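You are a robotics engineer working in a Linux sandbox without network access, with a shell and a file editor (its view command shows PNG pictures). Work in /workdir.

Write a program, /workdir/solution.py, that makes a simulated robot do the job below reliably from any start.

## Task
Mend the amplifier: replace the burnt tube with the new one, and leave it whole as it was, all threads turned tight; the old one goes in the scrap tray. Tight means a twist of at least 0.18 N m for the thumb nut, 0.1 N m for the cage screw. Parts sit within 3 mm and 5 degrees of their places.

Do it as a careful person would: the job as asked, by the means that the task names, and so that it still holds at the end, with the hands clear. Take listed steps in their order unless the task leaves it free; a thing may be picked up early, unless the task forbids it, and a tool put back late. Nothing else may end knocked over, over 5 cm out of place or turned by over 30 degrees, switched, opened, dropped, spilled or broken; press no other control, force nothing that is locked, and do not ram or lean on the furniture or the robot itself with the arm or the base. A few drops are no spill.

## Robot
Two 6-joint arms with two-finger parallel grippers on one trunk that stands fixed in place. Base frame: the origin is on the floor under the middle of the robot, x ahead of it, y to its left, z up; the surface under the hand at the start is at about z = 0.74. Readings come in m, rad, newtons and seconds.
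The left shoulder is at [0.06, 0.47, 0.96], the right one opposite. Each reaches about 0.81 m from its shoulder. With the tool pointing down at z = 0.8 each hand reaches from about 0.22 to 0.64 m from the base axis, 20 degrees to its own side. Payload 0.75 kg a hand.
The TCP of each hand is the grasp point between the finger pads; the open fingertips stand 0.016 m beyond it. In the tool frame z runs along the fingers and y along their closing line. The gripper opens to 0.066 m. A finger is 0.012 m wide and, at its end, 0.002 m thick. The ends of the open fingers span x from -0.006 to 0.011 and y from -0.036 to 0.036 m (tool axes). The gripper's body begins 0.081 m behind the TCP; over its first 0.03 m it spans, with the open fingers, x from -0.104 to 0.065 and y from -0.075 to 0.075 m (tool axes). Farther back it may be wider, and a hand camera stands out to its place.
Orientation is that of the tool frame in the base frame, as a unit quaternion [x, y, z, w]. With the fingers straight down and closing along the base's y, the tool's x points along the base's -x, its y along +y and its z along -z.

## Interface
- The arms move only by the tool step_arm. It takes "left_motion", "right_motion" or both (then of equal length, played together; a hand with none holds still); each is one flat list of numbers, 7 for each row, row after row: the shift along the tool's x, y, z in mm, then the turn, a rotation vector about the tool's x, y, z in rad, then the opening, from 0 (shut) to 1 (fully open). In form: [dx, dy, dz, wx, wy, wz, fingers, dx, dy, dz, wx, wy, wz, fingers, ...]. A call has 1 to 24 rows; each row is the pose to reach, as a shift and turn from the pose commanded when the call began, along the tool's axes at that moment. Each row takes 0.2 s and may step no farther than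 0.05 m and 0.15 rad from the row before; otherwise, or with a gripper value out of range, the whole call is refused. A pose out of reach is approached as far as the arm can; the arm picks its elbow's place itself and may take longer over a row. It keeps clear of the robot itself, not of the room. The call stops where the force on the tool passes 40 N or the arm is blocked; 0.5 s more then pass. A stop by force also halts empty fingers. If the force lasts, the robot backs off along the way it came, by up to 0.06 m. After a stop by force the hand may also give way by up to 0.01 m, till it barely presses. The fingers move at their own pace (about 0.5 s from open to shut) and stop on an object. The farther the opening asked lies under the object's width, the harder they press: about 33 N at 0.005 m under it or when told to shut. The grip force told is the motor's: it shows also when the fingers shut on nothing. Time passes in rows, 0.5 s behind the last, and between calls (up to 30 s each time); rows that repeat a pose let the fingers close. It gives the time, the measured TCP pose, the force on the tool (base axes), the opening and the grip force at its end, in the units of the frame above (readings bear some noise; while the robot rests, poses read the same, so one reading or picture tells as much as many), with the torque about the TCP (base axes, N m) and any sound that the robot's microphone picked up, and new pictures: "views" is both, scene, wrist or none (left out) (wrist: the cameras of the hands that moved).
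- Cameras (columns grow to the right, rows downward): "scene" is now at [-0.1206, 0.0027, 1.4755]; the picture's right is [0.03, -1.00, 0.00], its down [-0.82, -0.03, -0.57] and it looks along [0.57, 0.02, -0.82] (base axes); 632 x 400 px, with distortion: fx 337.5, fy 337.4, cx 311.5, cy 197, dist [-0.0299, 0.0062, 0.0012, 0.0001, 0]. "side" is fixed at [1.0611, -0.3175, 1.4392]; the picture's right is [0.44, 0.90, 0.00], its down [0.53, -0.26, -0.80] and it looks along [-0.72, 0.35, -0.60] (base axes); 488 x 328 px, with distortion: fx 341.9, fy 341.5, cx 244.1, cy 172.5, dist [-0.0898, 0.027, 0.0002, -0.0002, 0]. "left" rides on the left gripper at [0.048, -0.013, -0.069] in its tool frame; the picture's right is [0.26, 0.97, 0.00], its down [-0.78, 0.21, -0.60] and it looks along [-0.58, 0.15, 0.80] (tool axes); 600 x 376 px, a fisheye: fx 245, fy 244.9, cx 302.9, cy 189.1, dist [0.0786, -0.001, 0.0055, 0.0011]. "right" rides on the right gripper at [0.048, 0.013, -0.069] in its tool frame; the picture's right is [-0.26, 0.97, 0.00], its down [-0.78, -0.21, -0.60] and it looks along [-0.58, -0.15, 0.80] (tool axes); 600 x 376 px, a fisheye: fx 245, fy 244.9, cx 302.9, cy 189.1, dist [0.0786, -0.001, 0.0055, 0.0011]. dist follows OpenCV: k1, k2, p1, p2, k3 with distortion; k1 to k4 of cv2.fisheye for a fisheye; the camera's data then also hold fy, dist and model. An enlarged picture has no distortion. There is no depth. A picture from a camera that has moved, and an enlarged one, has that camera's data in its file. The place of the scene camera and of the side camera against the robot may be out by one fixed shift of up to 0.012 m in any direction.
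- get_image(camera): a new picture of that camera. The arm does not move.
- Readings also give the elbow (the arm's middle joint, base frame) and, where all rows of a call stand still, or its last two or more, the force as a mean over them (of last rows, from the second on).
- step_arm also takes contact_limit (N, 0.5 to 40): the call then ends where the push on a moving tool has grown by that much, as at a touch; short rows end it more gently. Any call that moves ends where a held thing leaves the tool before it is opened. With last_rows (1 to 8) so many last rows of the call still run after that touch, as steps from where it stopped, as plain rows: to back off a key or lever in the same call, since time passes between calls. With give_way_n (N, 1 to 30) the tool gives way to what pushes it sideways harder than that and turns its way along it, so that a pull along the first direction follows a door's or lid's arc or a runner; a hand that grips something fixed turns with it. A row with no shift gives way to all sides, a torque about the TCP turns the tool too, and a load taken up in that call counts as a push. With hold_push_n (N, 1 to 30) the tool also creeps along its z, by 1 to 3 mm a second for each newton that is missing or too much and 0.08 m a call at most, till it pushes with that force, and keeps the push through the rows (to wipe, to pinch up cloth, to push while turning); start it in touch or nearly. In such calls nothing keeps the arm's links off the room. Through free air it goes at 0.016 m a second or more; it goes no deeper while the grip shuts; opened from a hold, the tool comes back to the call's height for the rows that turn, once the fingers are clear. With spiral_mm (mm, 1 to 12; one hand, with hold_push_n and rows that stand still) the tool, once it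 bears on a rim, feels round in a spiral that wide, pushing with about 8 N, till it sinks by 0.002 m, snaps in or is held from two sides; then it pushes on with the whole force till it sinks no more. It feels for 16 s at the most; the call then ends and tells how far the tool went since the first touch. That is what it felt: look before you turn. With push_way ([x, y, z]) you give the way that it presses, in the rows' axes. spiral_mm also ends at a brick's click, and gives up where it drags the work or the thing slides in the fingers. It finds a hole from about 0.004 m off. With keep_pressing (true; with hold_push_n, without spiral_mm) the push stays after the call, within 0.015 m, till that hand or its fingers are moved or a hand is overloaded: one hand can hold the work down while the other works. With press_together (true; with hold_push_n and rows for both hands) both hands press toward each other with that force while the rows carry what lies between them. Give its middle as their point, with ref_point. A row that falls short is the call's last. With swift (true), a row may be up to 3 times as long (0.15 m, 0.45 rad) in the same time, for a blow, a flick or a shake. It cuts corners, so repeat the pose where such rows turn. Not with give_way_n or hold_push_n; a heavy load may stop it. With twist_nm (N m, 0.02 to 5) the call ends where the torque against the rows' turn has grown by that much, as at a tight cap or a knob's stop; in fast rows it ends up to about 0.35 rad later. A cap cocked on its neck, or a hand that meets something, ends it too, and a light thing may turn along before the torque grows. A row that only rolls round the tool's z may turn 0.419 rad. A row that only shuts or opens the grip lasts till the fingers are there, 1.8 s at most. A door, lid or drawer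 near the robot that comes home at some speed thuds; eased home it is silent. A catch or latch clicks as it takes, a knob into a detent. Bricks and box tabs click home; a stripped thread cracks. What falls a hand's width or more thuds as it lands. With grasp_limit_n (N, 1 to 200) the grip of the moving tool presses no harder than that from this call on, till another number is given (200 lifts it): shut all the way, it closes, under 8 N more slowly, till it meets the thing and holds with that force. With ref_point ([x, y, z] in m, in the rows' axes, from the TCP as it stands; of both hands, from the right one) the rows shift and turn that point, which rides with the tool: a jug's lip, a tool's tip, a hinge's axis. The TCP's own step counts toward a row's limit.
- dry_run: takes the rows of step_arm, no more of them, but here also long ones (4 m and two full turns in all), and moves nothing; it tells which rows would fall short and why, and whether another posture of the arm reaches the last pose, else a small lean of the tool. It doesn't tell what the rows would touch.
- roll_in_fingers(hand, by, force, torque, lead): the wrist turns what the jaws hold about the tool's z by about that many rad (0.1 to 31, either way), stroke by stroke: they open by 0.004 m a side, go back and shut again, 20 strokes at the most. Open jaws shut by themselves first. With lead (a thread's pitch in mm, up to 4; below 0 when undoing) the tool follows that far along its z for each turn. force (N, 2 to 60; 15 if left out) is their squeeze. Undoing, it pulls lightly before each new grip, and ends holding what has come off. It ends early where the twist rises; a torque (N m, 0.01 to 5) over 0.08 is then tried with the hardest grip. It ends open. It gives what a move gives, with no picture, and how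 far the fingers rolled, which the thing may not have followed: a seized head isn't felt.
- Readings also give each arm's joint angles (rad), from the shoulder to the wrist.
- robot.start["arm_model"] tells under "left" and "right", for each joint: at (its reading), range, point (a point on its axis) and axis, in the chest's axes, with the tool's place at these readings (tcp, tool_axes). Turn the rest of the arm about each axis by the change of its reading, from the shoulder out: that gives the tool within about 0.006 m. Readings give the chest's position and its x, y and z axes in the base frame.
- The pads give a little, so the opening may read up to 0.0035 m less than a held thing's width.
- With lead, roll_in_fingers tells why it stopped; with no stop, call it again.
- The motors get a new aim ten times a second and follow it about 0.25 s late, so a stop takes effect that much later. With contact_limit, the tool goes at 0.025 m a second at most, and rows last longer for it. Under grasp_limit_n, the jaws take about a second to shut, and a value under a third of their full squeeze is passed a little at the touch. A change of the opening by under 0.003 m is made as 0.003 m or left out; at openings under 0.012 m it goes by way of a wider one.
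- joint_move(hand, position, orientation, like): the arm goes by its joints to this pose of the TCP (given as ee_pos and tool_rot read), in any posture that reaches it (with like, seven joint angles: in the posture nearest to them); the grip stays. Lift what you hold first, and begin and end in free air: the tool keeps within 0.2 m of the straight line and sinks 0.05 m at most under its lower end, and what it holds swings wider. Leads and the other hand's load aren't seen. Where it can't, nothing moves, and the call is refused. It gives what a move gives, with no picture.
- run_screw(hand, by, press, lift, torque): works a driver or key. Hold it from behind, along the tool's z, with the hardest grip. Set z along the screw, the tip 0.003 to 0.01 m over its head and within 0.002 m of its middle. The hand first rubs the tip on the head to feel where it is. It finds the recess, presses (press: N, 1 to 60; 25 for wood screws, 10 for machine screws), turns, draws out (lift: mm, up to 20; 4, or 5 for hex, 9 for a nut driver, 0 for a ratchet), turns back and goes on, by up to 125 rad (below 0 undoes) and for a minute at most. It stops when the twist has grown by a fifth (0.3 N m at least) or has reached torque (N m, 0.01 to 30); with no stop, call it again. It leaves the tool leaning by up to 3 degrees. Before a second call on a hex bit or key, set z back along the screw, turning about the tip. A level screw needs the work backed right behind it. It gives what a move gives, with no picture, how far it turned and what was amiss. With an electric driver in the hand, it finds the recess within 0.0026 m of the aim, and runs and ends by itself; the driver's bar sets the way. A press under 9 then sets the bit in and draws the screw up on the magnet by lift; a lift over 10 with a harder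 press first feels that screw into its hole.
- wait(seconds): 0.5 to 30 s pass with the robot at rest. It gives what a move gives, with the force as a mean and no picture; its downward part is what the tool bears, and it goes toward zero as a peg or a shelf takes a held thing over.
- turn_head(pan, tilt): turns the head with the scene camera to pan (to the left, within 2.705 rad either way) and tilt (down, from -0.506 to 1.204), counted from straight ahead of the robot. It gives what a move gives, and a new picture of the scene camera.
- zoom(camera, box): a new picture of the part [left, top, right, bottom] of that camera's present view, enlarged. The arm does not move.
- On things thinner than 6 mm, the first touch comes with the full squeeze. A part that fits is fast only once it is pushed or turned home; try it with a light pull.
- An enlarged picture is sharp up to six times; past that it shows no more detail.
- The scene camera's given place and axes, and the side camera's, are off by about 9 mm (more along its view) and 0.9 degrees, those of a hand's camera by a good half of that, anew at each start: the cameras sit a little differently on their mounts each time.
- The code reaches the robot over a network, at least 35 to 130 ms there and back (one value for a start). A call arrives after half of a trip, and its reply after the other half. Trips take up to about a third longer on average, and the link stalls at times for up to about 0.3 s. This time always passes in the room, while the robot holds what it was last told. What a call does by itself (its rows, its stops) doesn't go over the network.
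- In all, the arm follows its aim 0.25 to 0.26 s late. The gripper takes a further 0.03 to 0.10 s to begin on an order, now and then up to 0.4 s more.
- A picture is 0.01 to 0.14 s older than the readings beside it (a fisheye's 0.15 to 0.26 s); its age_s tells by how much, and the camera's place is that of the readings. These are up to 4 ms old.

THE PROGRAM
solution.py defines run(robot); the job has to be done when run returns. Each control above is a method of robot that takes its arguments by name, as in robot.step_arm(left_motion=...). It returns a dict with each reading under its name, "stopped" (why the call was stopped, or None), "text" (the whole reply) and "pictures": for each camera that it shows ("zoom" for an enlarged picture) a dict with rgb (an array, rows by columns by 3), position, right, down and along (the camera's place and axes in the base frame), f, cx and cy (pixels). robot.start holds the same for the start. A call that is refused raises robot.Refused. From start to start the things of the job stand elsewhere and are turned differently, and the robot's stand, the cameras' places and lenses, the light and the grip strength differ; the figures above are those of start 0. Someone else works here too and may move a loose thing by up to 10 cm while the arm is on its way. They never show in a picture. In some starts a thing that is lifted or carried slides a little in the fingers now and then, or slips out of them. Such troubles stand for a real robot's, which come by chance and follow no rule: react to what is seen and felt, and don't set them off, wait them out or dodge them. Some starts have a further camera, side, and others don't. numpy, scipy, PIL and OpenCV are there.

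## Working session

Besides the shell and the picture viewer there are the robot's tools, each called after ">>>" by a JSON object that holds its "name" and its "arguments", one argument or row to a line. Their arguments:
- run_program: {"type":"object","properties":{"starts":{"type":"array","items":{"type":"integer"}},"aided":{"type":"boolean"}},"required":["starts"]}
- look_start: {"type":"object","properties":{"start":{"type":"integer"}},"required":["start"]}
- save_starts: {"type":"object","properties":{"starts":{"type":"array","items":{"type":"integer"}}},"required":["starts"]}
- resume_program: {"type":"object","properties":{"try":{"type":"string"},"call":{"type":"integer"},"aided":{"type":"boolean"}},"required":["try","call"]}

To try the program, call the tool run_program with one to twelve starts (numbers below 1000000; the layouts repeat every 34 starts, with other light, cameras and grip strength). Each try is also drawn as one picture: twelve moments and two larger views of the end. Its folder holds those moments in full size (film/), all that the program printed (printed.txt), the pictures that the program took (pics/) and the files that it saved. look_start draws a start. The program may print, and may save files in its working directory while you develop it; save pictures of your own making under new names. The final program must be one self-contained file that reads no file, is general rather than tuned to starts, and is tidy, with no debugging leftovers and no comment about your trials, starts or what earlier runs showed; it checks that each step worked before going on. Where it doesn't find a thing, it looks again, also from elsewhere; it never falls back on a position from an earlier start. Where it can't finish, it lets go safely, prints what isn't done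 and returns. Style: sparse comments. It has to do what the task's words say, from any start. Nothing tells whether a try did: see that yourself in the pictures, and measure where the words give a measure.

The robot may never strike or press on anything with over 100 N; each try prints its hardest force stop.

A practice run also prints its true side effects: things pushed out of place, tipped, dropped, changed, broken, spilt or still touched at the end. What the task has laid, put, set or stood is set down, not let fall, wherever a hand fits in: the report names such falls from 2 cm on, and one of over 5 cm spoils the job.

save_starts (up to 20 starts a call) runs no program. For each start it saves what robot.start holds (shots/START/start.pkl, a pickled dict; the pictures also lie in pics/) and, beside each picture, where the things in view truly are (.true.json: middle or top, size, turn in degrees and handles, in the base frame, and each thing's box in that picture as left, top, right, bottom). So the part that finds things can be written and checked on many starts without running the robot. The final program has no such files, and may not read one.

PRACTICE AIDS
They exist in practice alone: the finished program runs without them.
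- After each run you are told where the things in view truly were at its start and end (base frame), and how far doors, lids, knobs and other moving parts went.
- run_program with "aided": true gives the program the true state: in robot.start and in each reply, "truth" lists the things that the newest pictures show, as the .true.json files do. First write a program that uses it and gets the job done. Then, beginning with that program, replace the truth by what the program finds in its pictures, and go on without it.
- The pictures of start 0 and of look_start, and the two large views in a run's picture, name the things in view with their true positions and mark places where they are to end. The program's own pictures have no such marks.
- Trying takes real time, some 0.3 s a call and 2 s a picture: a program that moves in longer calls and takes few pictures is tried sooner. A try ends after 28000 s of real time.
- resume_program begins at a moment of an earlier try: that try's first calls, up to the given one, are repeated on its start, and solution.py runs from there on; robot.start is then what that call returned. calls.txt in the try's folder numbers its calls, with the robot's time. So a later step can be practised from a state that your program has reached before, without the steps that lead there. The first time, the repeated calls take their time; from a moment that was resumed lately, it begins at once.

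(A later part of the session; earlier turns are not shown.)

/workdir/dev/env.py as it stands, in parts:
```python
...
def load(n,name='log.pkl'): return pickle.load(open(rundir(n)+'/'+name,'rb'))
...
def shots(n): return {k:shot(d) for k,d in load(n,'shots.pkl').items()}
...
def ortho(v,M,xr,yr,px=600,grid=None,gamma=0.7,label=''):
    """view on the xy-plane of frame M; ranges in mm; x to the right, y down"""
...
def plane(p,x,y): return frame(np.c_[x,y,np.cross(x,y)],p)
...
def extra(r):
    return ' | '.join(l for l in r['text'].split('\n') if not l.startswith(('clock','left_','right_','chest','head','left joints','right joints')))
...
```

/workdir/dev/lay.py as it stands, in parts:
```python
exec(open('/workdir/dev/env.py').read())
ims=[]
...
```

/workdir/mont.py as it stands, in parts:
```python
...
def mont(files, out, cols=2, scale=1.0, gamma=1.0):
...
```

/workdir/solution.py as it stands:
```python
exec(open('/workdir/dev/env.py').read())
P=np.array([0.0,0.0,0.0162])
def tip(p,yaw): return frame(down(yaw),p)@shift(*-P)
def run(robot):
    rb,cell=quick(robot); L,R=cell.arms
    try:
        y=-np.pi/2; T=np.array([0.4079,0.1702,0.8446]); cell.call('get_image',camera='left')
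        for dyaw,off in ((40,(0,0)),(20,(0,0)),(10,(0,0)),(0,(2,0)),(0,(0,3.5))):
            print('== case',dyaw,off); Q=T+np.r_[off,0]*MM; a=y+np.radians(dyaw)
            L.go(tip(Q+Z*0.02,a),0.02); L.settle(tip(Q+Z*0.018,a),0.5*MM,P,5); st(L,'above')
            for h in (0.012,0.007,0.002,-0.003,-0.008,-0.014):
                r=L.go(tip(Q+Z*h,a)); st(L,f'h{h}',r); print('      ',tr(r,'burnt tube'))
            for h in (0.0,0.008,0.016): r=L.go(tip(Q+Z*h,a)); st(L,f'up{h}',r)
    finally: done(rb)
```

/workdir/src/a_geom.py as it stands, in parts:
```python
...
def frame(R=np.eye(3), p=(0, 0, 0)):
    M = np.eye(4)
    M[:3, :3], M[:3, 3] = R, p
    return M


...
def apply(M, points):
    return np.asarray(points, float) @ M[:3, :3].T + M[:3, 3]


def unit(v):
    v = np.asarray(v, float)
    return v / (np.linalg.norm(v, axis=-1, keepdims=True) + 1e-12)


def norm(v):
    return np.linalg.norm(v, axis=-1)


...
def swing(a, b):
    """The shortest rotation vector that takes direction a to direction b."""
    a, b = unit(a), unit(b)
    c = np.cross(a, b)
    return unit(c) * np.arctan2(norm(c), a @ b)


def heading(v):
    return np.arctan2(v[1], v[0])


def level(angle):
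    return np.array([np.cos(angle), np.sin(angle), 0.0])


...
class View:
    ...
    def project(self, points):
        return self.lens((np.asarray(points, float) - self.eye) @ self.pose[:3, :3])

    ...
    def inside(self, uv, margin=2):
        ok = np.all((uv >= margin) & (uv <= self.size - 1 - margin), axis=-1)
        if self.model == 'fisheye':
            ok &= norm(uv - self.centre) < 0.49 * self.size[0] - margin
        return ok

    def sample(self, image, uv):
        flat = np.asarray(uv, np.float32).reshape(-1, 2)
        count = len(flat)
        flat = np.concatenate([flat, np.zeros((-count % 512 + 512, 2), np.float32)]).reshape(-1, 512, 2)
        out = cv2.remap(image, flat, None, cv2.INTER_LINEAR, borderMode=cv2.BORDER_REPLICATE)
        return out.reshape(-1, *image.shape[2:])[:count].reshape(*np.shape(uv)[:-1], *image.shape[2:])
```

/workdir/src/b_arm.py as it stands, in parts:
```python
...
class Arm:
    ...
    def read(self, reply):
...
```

View /workdir/v/a.png

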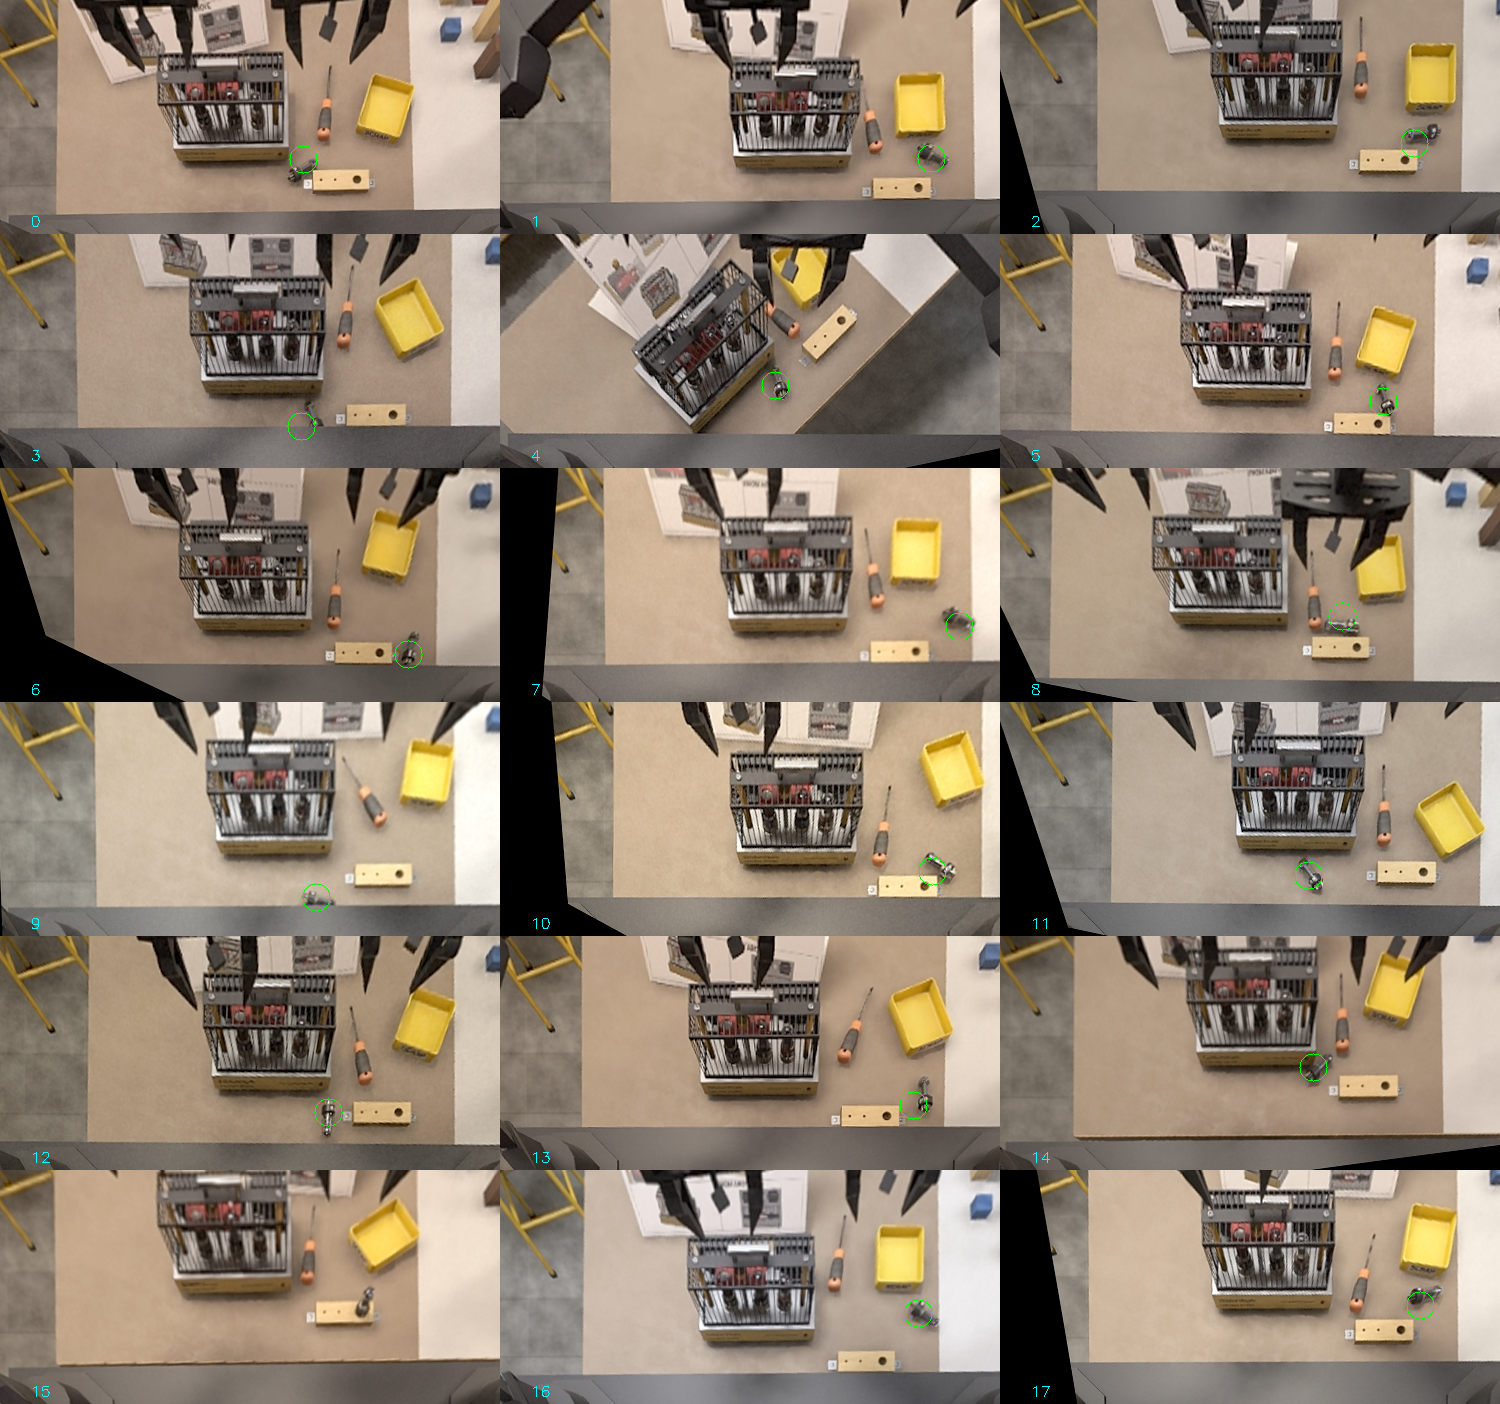

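View /workdir/v/b.png

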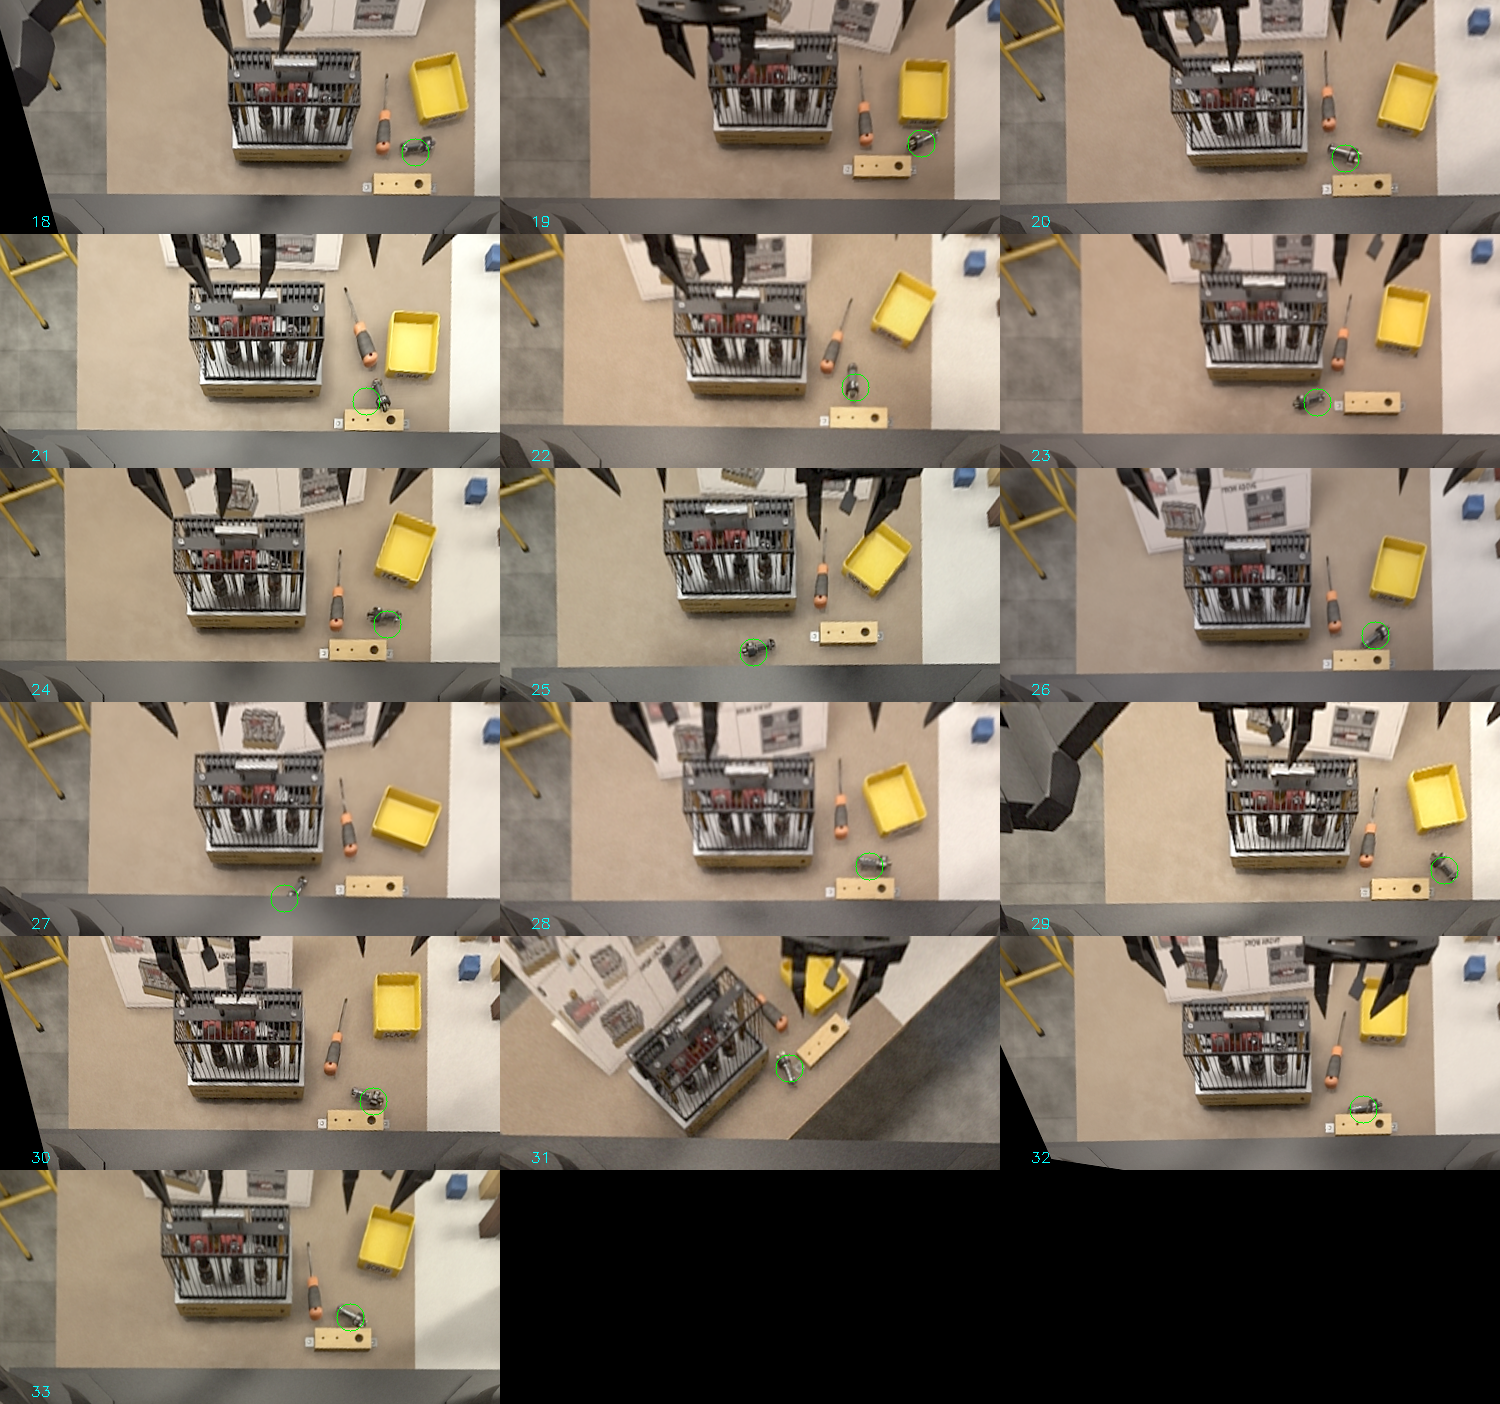

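```bash
cd /workdir; cat mont.py; cat > /tmp/a.py <<'E'
exec(open('/workdir/dev/env.py').read())
for n in (6,19,20,21,22):
    S=shots(n); print(n,[(k,tuple(v.size)) for k,v in S.items()])
S=shots(6)
ims=[]
for k,v in S.items():
    if v.model=='fisheye': continue
    im=cv2.resize((255*(v.rgb[...,::-1]/255.)**0.7).astype(np.uint8),(300,300),interpolation=cv2.INTER_AREA); cv2.putText(im,k,(4,14),0,0.5,(0,255,255),1); ims.append(im)
mont(ims,'v/a.png',5)
E
rm -f v/a.png; python /tmp/a.py
```

```text
import sys, cv2, numpy as np
def mont(files, out, cols=2, scale=1.0, gamma=1.0):
    ims=[cv2.imread(f) if isinstance(f,str) else f for f in files]
    if scale!=1: ims=[cv2.resize(i,None,fx=scale,fy=scale,interpolation=cv2.INTER_AREA if scale<1 else cv2.INTER_CUBIC) for i in ims]
    if gamma!=1: ims=[(255*(i/255.)**gamma).astype(np.uint8) for i in ims]
    h=max(i.shape[0] for i in ims); w=max(i.shape[1] for i in ims)
    cols=min(cols,len(ims)); rows=(len(ims)+cols-1)//cols
    M=np.zeros((rows*h,cols*w,3),np.uint8)
    for k,i in enumerate(ims):
        if i.ndim==2: i=cv2.cvtColor(i,cv2.COLOR_GRAY2BGR)
        i=i.copy()
        if isinstance(files[k],str): cv2.putText(i,files[k].split('/')[-1][:-4],(5,15),0,0.5,(0,255,0),1)
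        M[k//cols*h:k//cols*h+i.shape[0],k%cols*w:k%cols*w+i.shape[1]]=i
    cv2.imwrite(out,M)
if __name__=='__main__':
    mont(sys.argv[5:],sys.argv[1],int(sys.argv[2]),float(sys.argv[3]),float(sys.argv[4]))
6 [('full0', (np.int64(600), np.int64(376))), ('screw0', (np.int64(600), np.int64(600))), ('mid0', (np.int64(600), np.int64(600))), ('full1', (np.int64(600), np.int64(376))), ('screw1', (np.int64(600), np.int64(600))), ('mid1', (np.int64(600), np.int64(600))), ('full2', (np.int64(600), np.int64(376))), ('screw2', (np.int64(600), np.int64(600))), ('mid2', (np.int64(600), np.int64(600))), ('full3', (np.int64(600), np.int64(376))), ('mid3', (np.int64(600), np.int64(600))), ('full4', (np.int64(600), np.int64(376))), ('mid4', (np.int64(600), np.int64(600))), ('fing66', (np.int64(600), np.int64(600))), ('fing20', (np.int64(600), np.int64(600))), ('fing0', (np.int64(600), np.int64(600))), ('side0', (np.int64(600), np.int64(600))), ('side1', (np.int64(600), np.int64(600))), ('side2', (np.int64(600), np.int64(600))), ('tube0', (np.int64(600), np.int64(600))), ('tube1', (np.int64(600), np.int64(600))), ('tube2', (np.int64(600), np.int64(600))), ('block', (np.int64(600), np.int64(600)))]
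19 [('parked', (np.int64(600), np.int64(376))), ('cs0', (np.int64(600), np.int64(600))), ('f0', (np.int64(600), np.int64(376))), ('post0', (np.int64(600), np.int64(600))), ('foot0', (np.int64(600), np.int64(600))), ('f1', (np.int64(600), np.int64(376))), ('post1', (np.int64(600), np.int64(600))), ('foot1', (np.int64(600), np.int64(600))), ('f2', (np.int64(600), np.int64(376))), ('nut2', (np.int64(600), np.int64(600))), ('bar2', (np.int64(600), np.int64(600))), ('f3', (np.int64(600), np.int64(376))), ('nut3', (np.int64(600), np.int64(600))), ('bar3', (np.int64(600), np.int64(600))), ('f4', (np.int64(600), np.int64(376))), ('nut4', (np.int64(600), np.int64(600))), ('bar4', (np.int64(600), np.int64(600))), ('front', (np.int64(600), np.int64(376))), ('frontz', (np.int64(600), np.int64(600)))]
20 [('n0', (np.int64(600), np.int64(376))), ('n1', (np.int64(600), np.int64(376))), ('n1z', (np.int64(600), np.int64(600)))]
21 [('nutpark', (np.int64(600), np.int64(376))), ('bar0', (np.int64(600), np.int64(376))), ('bar0z', (np.int64(600), np.int64(600))), ('bar1', (np.int64(600), np.int64(376)))]
22 [('t0', (np.int64(600), np.int64(376))), ('t0z', (np.int64(600), np.int64(600))), ('t1', (np.int64(600), np.int64(376))), ('t2', (np.int64(600), np.int64(376))), ('e0', (np.int64(600), np.int64(376))), ('e0z', (np.int64(600), np.int64(600))), ('e1z', (np.int64(600), np.int64(600))), ('s0', (np.int64(600), np.int64(600))), ('s1', (np.int64(600), np.int64(600))), ('t3', (np.int64(600), np.int64(376)))]
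```

View /workdir/v/a.png

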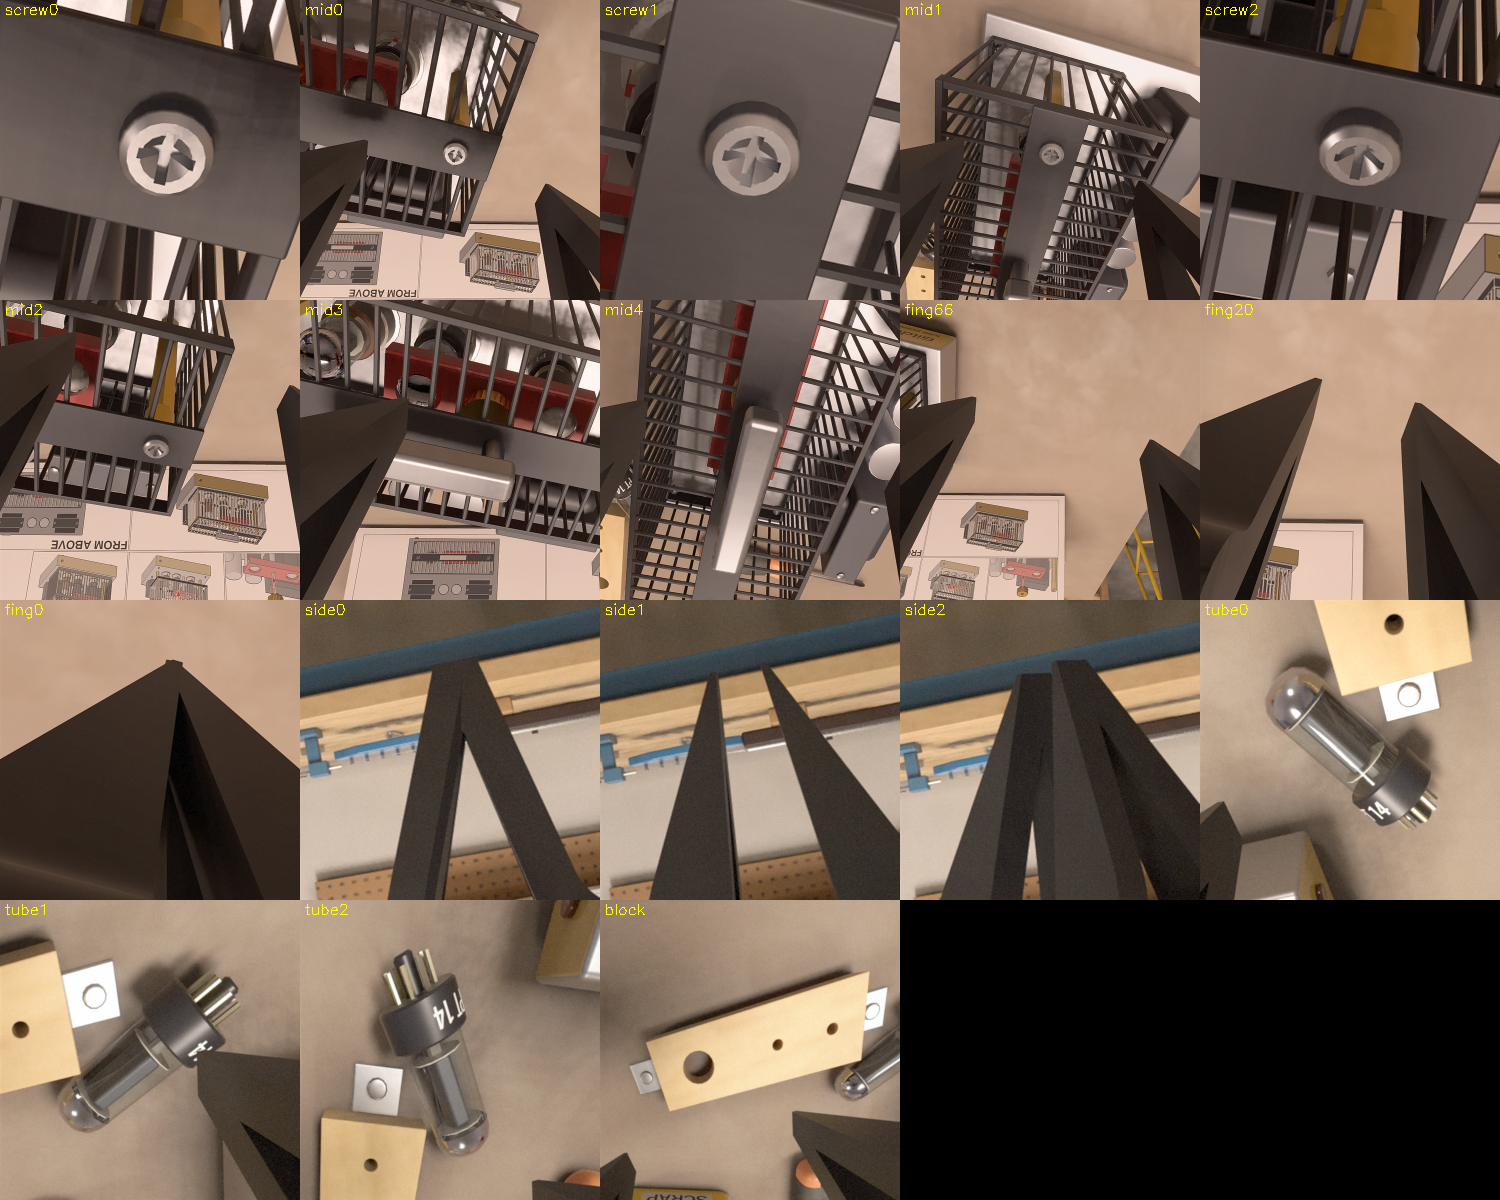

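```bash
cd /workdir; cat > /tmp/a.py <<'E'
exec(open('/workdir/dev/env.py').read())
ims=[]
for n in (19,20,21,22):
  for k,v in shots(n).items():
    if v.model=='fisheye': continue
    im=cv2.resize((255*(v.rgb[...,::-1]/255.)**0.7).astype(np.uint8),(300,300),interpolation=cv2.INTER_AREA); cv2.putText(im,k,(4,14),0,0.5,(0,255,255),1); ims.append(im)
mont(ims,'v/a.png',5)
E
rm -f v/a.png; python /tmp/a.py
```

```text
(no output)
```

View /workdir/v/a.png

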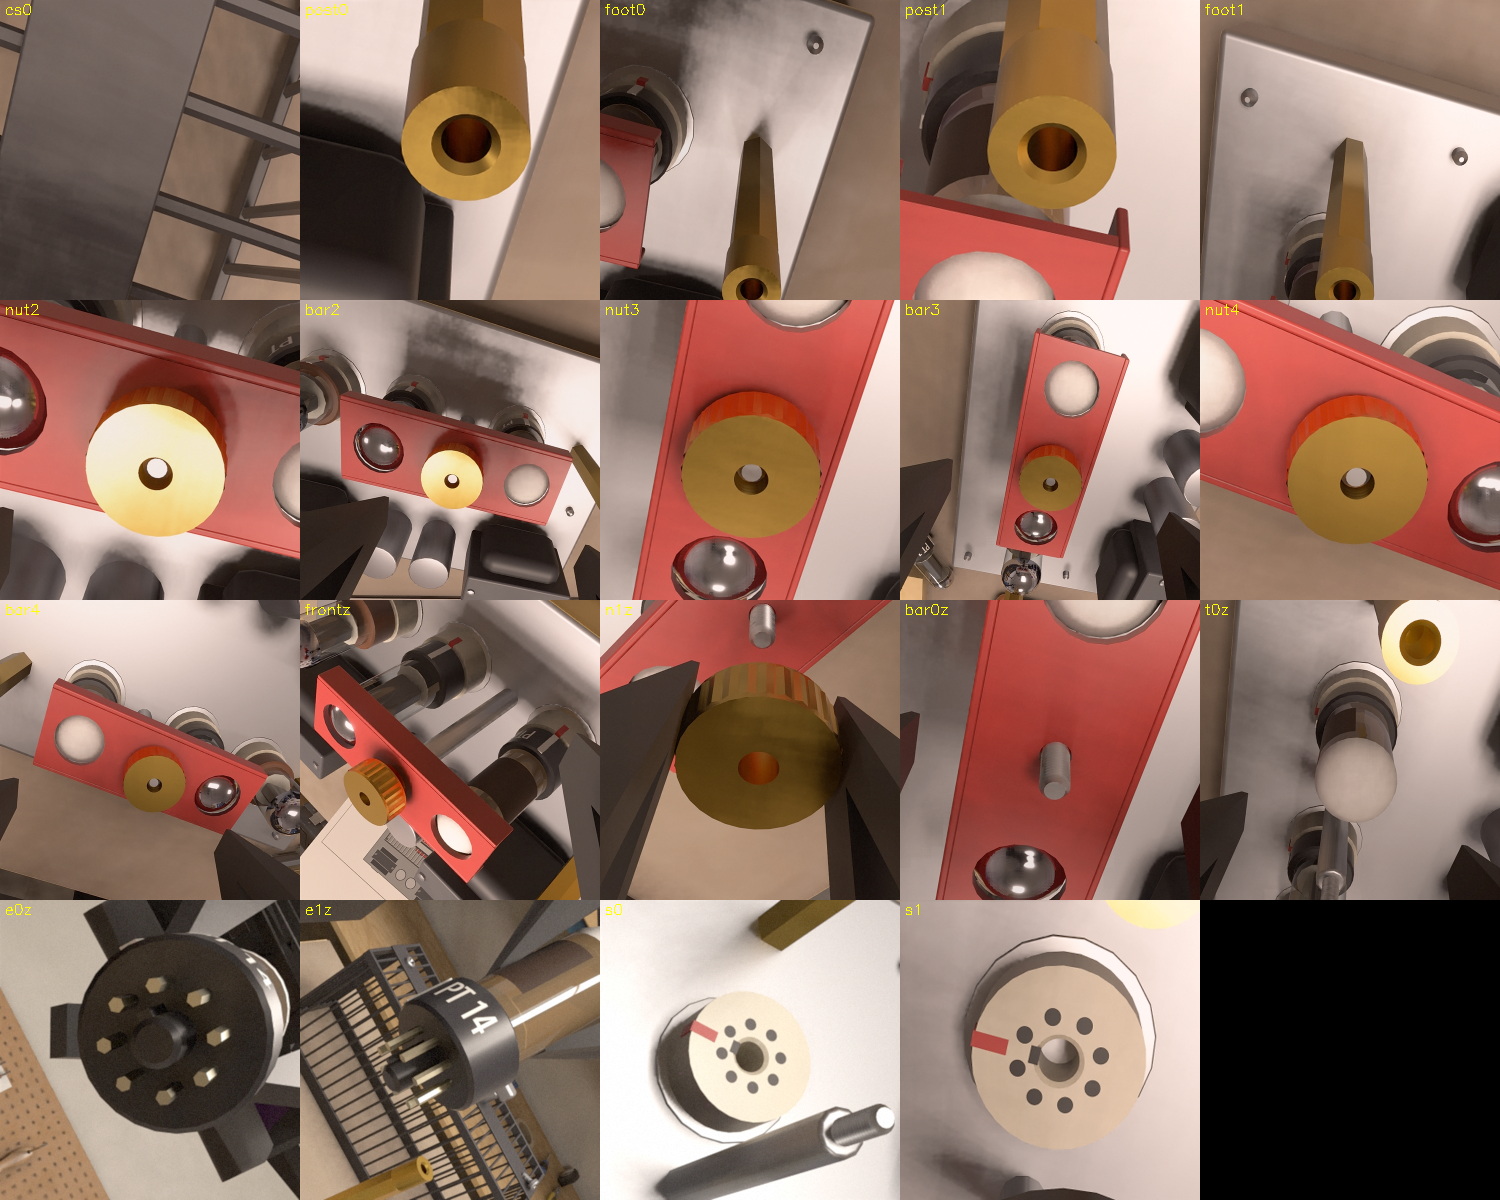

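```bash
cd /workdir; cat > src/d_fit.py <<'E'


# ---------------------------------------------------------------- fitting outlines to pictures

# Colour of the inner side of an edge against its outer side; ANY takes every edge.
ANY, LIGHT, DARK = np.zeros(3), np.ones(3) / 3, -np.ones(3) / 3
RED, YELLOW = np.array([1.0, -0.7, -0.3]), np.array([0.3, 0.7, -1.0])


def marks(points, along, outward, tone):
    """Rows of point (given in mm), direction, outward side and tone."""
    return np.hstack(np.broadcast_arrays(np.asarray(points) * MM, along, outward, tone))


def ring(radius, z, tone=ANY, centre=(0, 0), facing=None, count=36):
    """A circle about z; with facing, only the half toward that direction."""
    angles = np.arange(count) * 2 * np.pi / count
    out = np.c_[np.cos(angles), np.sin(angles), np.zeros(count)]
    if facing is not None:
        out = out[out @ unit(facing * [1, 1, 0]) > 0.15]
    return marks(out * radius + [*centre, z], np.cross(Z, out), out, tone)


def edge(a, b, outward=Z, tone=ANY, count=10):
    return marks(np.linspace(a, b, count), unit(np.subtract(b, a)), outward, tone)


def oblong(length, width, z, tone=ANY, centre=(0, 0), count=14):
    corner = lambda i, j: np.array([centre[0] + i * length / 2, centre[1] + j * width / 2, z])
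    short = max(3, int(count * width / length))
    return np.vstack([edge(corner(-0.94, s), corner(0.94, s), s * Y, tone, count) for s in (1, -1)]
                     + [edge(corner(s, -0.85), corner(s, 0.85), s * X, tone, short) for s in (1, -1)])


def walls(radius, low, high, eye, tone=ANY, count=8):
    """The two outlines of a cylinder about z."""
    half = np.arccos(min(0.99, radius * MM / norm(eye[:2])))
    sides = [level(heading(eye) + s * half) for s in (1, -1)]
    return np.vstack([edge(out * radius + Z * low, out * radius + Z * high, out, tone, count) for out in sides])


def dome(radius, z, eye, tone=ANY, count=28):
    """The outline of the upper half of a ball."""
    sight = eye / MM - Z * z
    near = radius / norm(sight)
    rim = ring(1 / MM, 0, count=count)[:, :3] @ rot(swing(Z, sight)).T
    out = rim * np.sqrt(1 - near ** 2) + unit(sight) * near
    return marks(out * radius + Z * z, np.cross(unit(sight), rim), rim, tone)[out[:, 2] > -0.05]


def slopes(view, blur):
    """Steps of log colour along columns and rows."""
    blur = 2 ** (np.round(2 * np.log2(max(blur, 1.0))) / 2)
    if blur not in view.cache:
        shrink = max(1, int(blur / 2))
        image = np.log(view.rgb.astype(np.float32) + 14)
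        height, width = np.array(image.shape[:2]) // shrink
        image = cv2.resize(image[:height * shrink, :width * shrink], (width, height), interpolation=cv2.INTER_AREA)
        image = cv2.GaussianBlur(image, None, blur / shrink) * np.float32(2.5 * blur / shrink / 8)
        view.cache = {blur: (shrink, cv2.Sobel(image, -1, 1, 0), cv2.Sobel(image, -1, 0, 1))}
    return view.cache[blur]


def profiles(shape, pose, view, blur, offsets):
    """Edge strength across each mark of a shape, and how far a twist of the pose moves the mark."""
    eye = apply(inv(pose), view.eye)
    rows = shape(eye)
    points, tone = rows[:, :3], rows[:, 9:]
    see = lambda p: view.project(apply(pose, p))
    uv = see(points)
    along = unit(see(points + 1e-5 * rows[:, 3:6]) - uv)
    across = along[:, ::-1] * [1, -1]
    across *= np.where(((see(points + 1e-5 * rows[:, 6:9]) - uv) * across).sum(1) < 0, -1, 1)[:, None]
    scale = view.focal[0] / norm(points - eye)
    J = np.stack([((see(points + 1e-5 * e) - uv) * across).sum(1) for e in np.eye(3)], 1) / 1e-5 / scale[:, None]
    J = np.c_[J, np.cross(points, J)]
    spots = uv[:, None] + across[:, None] * (scale[:, None] * offsets)[..., None]
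    shrink, *images = slopes(view, blur * np.median(scale))
    gx, gy = (view.sample(image, (spots + 0.5) / shrink - 0.5) for image in images)
    normal, skew = (gx * d[:, :1, None] + gy * d[:, 1:, None] for d in (-across, along))
    toned = np.einsum('nkc,nc->nk', normal, tone) - np.abs(np.einsum('nkc,nc->nk', skew, tone))
    strength = np.where(tone.any(1)[:, None], toned, (norm(normal) - norm(skew)) / 1.7).clip(0)
    shown = view.inside(uv) & ~view.hides(apply(pose, points))
    return (strength / (strength + 0.12) * view.inside(spots))[shown], J[shown]


def fit(shape, pose, views, shifts, turns=(0, 0, 0), grain=0.2):
    """The pose near a guess at which a shape lies on the pictures' edges, and how well it does (0 to 1).

    The search goes as far as shifts (mm) and turns (degrees) along the shape's own axes.
    """
    limits = np.r_[np.multiply(shifts, MM), np.radians(turns)]
    size = norm(shape(apply(inv(pose), views[0].eye))[:, :3]).max()
    levers = np.array([1, 1, 1, size, size, size])
    random, total, spread = np.random.default_rng(0), np.zeros(6), limits.copy()
    blur = max((spread * levers).max() / 10, grain * MM)
    for last in range(20):
        step = blur / 2
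        count = int(min(norm(spread * levers) / step, 40)) + 2
        found = [profiles(shape, pose, v, blur, np.arange(-count, count + 1) * step) for v in views]
        strength, J = (np.concatenate(part) for part in zip(*found))
        if len(J) < 12:
            return pose, 0.0
        table, base = strength.ravel().astype(np.float32), np.arange(len(J)) * (2 * count + 1)

        def merit(twists):
            at = np.clip(twists @ J.T / step + count, 0, 2 * count - 1e-3).astype(np.float32)
            index = at.astype(int)
            part = at - index
            return (table[base + index] * (1 - part) + table[base + index + 1] * part).mean(1)

        twists = np.vstack([np.zeros(6), random.uniform(-1, 1, (250 * np.count_nonzero(limits), 6)) * spread])
        for noise in (0.3, 0.2, 0.12, 0.07, 0.04, 0.02):
            cost = 0.015 * (((total + twists) / (limits + 1e-12)) ** 2).sum(1) - merit(twists)
            best = twists[np.argsort(cost)[:20]]
            twists = np.vstack([best, np.repeat(best, 15, 0) + noise * spread * random.normal(size=(300, 6))])
        pose, total = pose @ frame(rot(best[0, 3:]), best[0, :3]), total + best[0]
        if blur <= grain * MM and last:
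            return pose, float(merit(best[:1])[0])
        spread = np.minimum(limits, 4 * blur / levers)
        blur = max(blur / 2, grain * MM)
E
cat > /tmp/a.py <<'E'
exec(open('/workdir/dev/env.py').read())
S=shots(6)
# tool-frame finger outline: triangulate from my side views
for k in ('fing66','fing20','fing0'):
    v=S[k]; print(k, inv(v.tool)@v.pose)
ims=[]
for k,M in (('side0',0),('side1',1),('side2',0)):
    v=S[k]; print(v.eye)
print(S['side0'].tool, S['fing0'].tool)
E
python /tmp/a.py; ls runs; sed -n 1,200p runs/006*/solution.py 2>/dev/null | head -40; ls runs/006*
```

```text
fing66 [[ 0.2566 -0.7769 -0.5749  0.0579]
 [ 0.9665  0.2047  0.1548 -0.0126]
 [-0.0026 -0.5954  0.8034 -0.0753]
 [ 0.      0.      0.      1.    ]]
fing20 [[ 0.2562 -0.7766 -0.5755  0.0579]
 [ 0.9666  0.2047  0.1542 -0.0125]
 [-0.002  -0.5958  0.8031 -0.0756]
 [ 0.      0.      0.      1.    ]]
fing0 [[ 0.2559 -0.7765 -0.5758  0.0579]
 [ 0.9667  0.2039  0.1547 -0.0125]
 [-0.0027 -0.5962  0.8028 -0.0754]
 [ 0.      0.      0.      1.    ]]
[ 0.2931 -0.15    1.0845]
[ 0.2933 -0.1495  1.0847]
[ 0.2935 -0.149   1.0848]
[[-1.     -0.0032  0.0019  0.3005]
 [-0.0032  1.     -0.0008  0.1197]
 [-0.0019 -0.0008 -1.      1.0602]
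 [ 0.      0.      0.      1.    ]] [[-1.     -0.0013 -0.0014  0.2998]
 [-0.0013  1.     -0.0044  0.36  ]
 [ 0.0014 -0.0044 -1.      1.0004]
 [ 0.      0.      0.      1.    ]]
003_start0
004_start0
005_start0
005_start1
005_start4
006_start0
007_start1
008_start1
009_start0
010_start0
011_start0
012_start0
013_start0
014_start0
015_start0
016_start0
017_start0
018_start0
019_start0
020_start0
021_start0
022_start0
023_start0
exec(open('/workdir/dev/env.py').read())
def run(robot):
    rb,cell=quick(robot); L,R=cell.arms
    try:
        R.go(frame(down(0.3),[0.3,-0.3,1.05]))
        rng=np.random.default_rng(0)
        for k in range(8):
            M=frame(down(rng.uniform(-1.5,0)),[rng.uniform(.33,.44),rng.uniform(.1,.25),0.98]) if k%2==0 else moved(M,rng.normal(size=3)*0.003)
            L.go(M); o=[]
            for i in range(8):
                e=gap(L.pose,M); o.append(f'{norm(e[:3])*1000:.2f}/{np.degrees(norm(e[3:])):.1f}'); L.steer(M)
            cell.call('wait',seconds=3); print(*o,'| wait',gap(L.pose,M)[:3]*1000)
        S=np.array([0.409,0.218,0.922])
        for i,(yaw,dx,dy,z) in enumerate([(0,0,0,0.96),(-1.57,0,0,0.96),(0,-0.045,0,0.955),(0,-0.04,-0.07,1.0),(-1.57,0,-0.06,1.0)]):
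            M=frame(down(yaw),[S[0]+dx,S[1]+dy,z]); L.go(moved(M,Z*0.03)); L.go(M); cell.call('wait',seconds=1)
            keep(f'full{i}',cell.look(L))
            if i<3: keep(f'screw{i}',cell.zoom(L,S,0.015))
            keep(f'mid{i}',cell.zoom(L,S if i<3 else [0.409,0.125,0.93],0.06))
            L.go(moved(M,Z*0.04))
        L.go(frame(down(0),[0.3,0.36,1.0]))
        for w in (0.066,0.02,0.0):
            L.set_grip(w,hold=3); keep(f'fing{int(w*1000)}',cell.zoom(L,apply(L.pose,[[0,w/2,0.005],[0,-w/2,0.005]]),0.02)); print(L.width)
        L.set_grip(1)
        # the other hand looks at the left fingers
        M=frame(down(0),[0.3,0.12,1.06]); L.go(M); L.settle(M); L.set_grip(0.011,hold=3)
        for i,yaw in enumerate((0,-1.57,-0.8)):
            M=frame(down(yaw),[0.3,0.12,1.06]); L.go(M)
            if i==0: R.go(frame(down(1.57,[0.7,0,0]),[0.3,-0.06,1.06]))
            cell.call('wait',seconds=1); keep(f'side{i}',cell.zoom(R,L.pose[:3,3]+Z*0.005,0.035)); SHOTS[f'side{i}']['tool']=L.pose
        L.go(frame(down(0),[0.3,0.3,1.06]))
        R.go(frame(down(0.3),[0.3,-0.2,1.0]))
        for i,(yaw,dx,dy) in enumerate([(1.57,-0.02,-0.04),(0,-0.04,-0.04),(-1.2,-0.02,-0.03)]):
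            M=frame(down(yaw),[0.317+dx,-0.064+dy,0.88]); R.go(M); cell.call('wait',seconds=1)
            keep(f'tube{i}',cell.zoom(R,[0.317,-0.064,0.755],0.06))
        R.go(frame(down(0),[0.3,-0.2,0.88])); cell.call('wait',seconds=1); keep('block',cell.zoom(R,[0.29,-0.17,0.76],0.09))
    finally: done(rb)
calls.txt
film
film.png
log.pkl
pics
printed.txt
s
shots.pkl
solution.py
```

```bash
cd /workdir; cat > /tmp/a.py <<'E'
exec(open('/workdir/dev/env.py').read())
S=shots(6); ims=[]
v=S['side0']; T=v.tool; e=apply(inv(T),v.eye); print(e)
ims.append(ortho(v,T@plane([0,np.sign(e[1])*0.0055,0],X,Z),(-35,35),(-45,25),px=480,grid=10,label='x-z'))
v=S['side1']; T=v.tool; e=apply(inv(T),v.eye); print(e)
ims.append(ortho(v,T@plane([0.003,0,0],Y,Z),(-35,35),(-45,25),px=480,grid=10,label='y-z'))
v=S['full0']; ims.append((255*(v.rgb[...,::-1]/255.)**0.6).astype(np.uint8))
v=shots(22)['e0']; ims.append((255*(v.rgb[...,::-1]/255.)**0.6).astype(np.uint8))
mont(ims,'v/a.png',2)
E
rm -f v/a.png; python /tmp/a.py
```

```text
[ 0.0082 -0.2698 -0.0241]
[-0.2695 -0.009  -0.0269]
```

View /workdir/v/a.png

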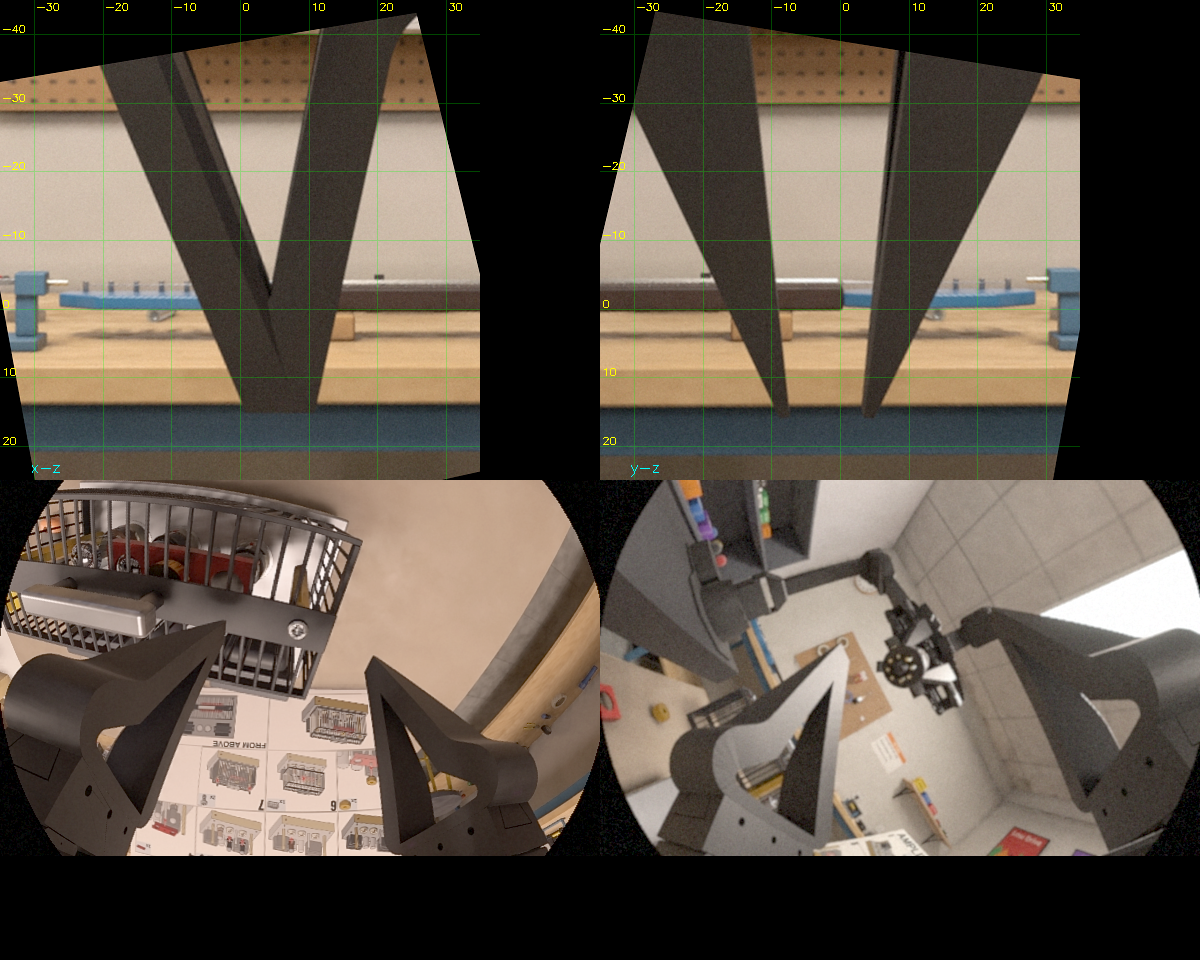

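```bash
cd /workdir; cat > /tmp/a.py <<'E'
exec(open('/workdir/dev/env.py').read())
import re,collections
seen=collections.OrderedDict()
for d in sorted(_g.glob('runs/*/log.pkl')):
    try: L=pickle.load(open(d,'rb'))
    except Exception as e: print(d,e); continue
    for name,kw,r in L[1:]:
        t=(name,re.sub(r'[-\d.]+','#',str(r.get('stopped'))),re.sub(r'[-\d.]+','#',extra(r))[:150])
        if t not in seen: seen[t]=(d,r.get('stopped'),extra(r)[:400],[k for k in r if not k.startswith(('left_','right_'))])
for t,v in seen.items(): print(t[0],v[:3])
print(v[3])
E
python /tmp/a.py; du -sh runs; df -h . | tail -1
```

```text
step_arm ('runs/004_start0/log.pkl', None, '')
dry_run ('runs/004_start0/log.pkl', None, 'left hand would fall short: row 2, 3 (row 2: the arm is stretched; short by 0.054 m and 0.0 rad; no clear posture reaches the last pose from here)')
joint_move ('runs/004_start0/log.pkl', None, '')
wait ('runs/004_start0/log.pkl', None, '')
get_image ('runs/004_start0/log.pkl', None, 'taken')
step_arm ('runs/004_start0/log.pkl', None, 'left hand out of reach, approached as far as the arm can: row 18 (row 18: the arm is stretched; short by 0.005 m and 0.052 rad)')
step_arm ('runs/004_start0/log.pkl', None, 'right hand out of reach, approached as far as the arm can: row 5 (row 5: joint 5 at its end (1 is at the shoulder); short by 0.005 m and 0.017 rad)')
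zoom ('runs/006_start0/log.pkl', None, '9.14 times; it has an f, cx and cy of its own')
roll_in_fingers ('runs/009_start0/log.pkl', 'the arm has no room for the strokes', 'fingers rolled: -2.147 | strokes: 5 | stopped: the arm has no room for the strokes')
roll_in_fingers ('runs/009_start0/log.pkl', None, 'fingers rolled: -3.595 | strokes: 7')
step_arm ('runs/013_start0/log.pkl', 'stopped in row 5 (left hand): the torque grew by the amount asked; the commanded pose is now the measured one', 'stopped in row 5 (left hand): the torque grew by the amount asked; the commanded pose is now the measured one')
step_arm ('runs/013_start0/log.pkl', 'stopped in row 17 (left hand): the held thing left the tool; the commanded pose is now the measured one', 'stopped in row 17 (left hand): the held thing left the tool; the commanded pose is now the measured one')
step_arm ('runs/015_start0/log.pkl', 'stopped in row 7 (right hand): the held thing left the tool; the commanded pose is now the measured one', 'stopped in row 7 (right hand): the held thing left the tool; the commanded pose is now the measured one')
step_arm ('runs/015_start0/log.pkl', 'stopped in row 3 (right hand): the force on the tool passed its limit at 40 N (the readings are from after the stop); the commanded pose is now the measured one', 'stops so far: 1, the hardest at 40 N | stopped in row 3 (right hand): the force on the tool passed its limit at 40 N (the readings are from after the stop); the commanded pose is now the measured one')
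step_arm ('runs/015_start0/log.pkl', None, 'stops so far: 1, the hardest at 40 N')
step_arm ('runs/015_start0/log.pkl', None, 'right hand out of reach, approached as far as the arm can: row 4 (row 4: the arm is stretched; short by 0.005 m and 0.0 rad) | stops so far: 3, the hardest at 40 N')
step_arm ('runs/021_start0/log.pkl', None, "left hand out of reach, approached as far as the arm can: row 1 (row 1: the arm would meet the robot's body; short by 0.004 m and 0.0 rad)")
step_arm ('runs/022_start0/log.pkl', None, 'heard: pop')
step_arm ('runs/023_start0/log.pkl', None, 'heard: snap')
['stopped', 'text', 'clock', "left joints allow a turn about the tool's z of", 'chest position', 'chest axes', 'head pan, tilt', 'heard', 'truth', 'pictures']
552M	runs
/dev/vda        252G  2.1G   80G   3% /
```

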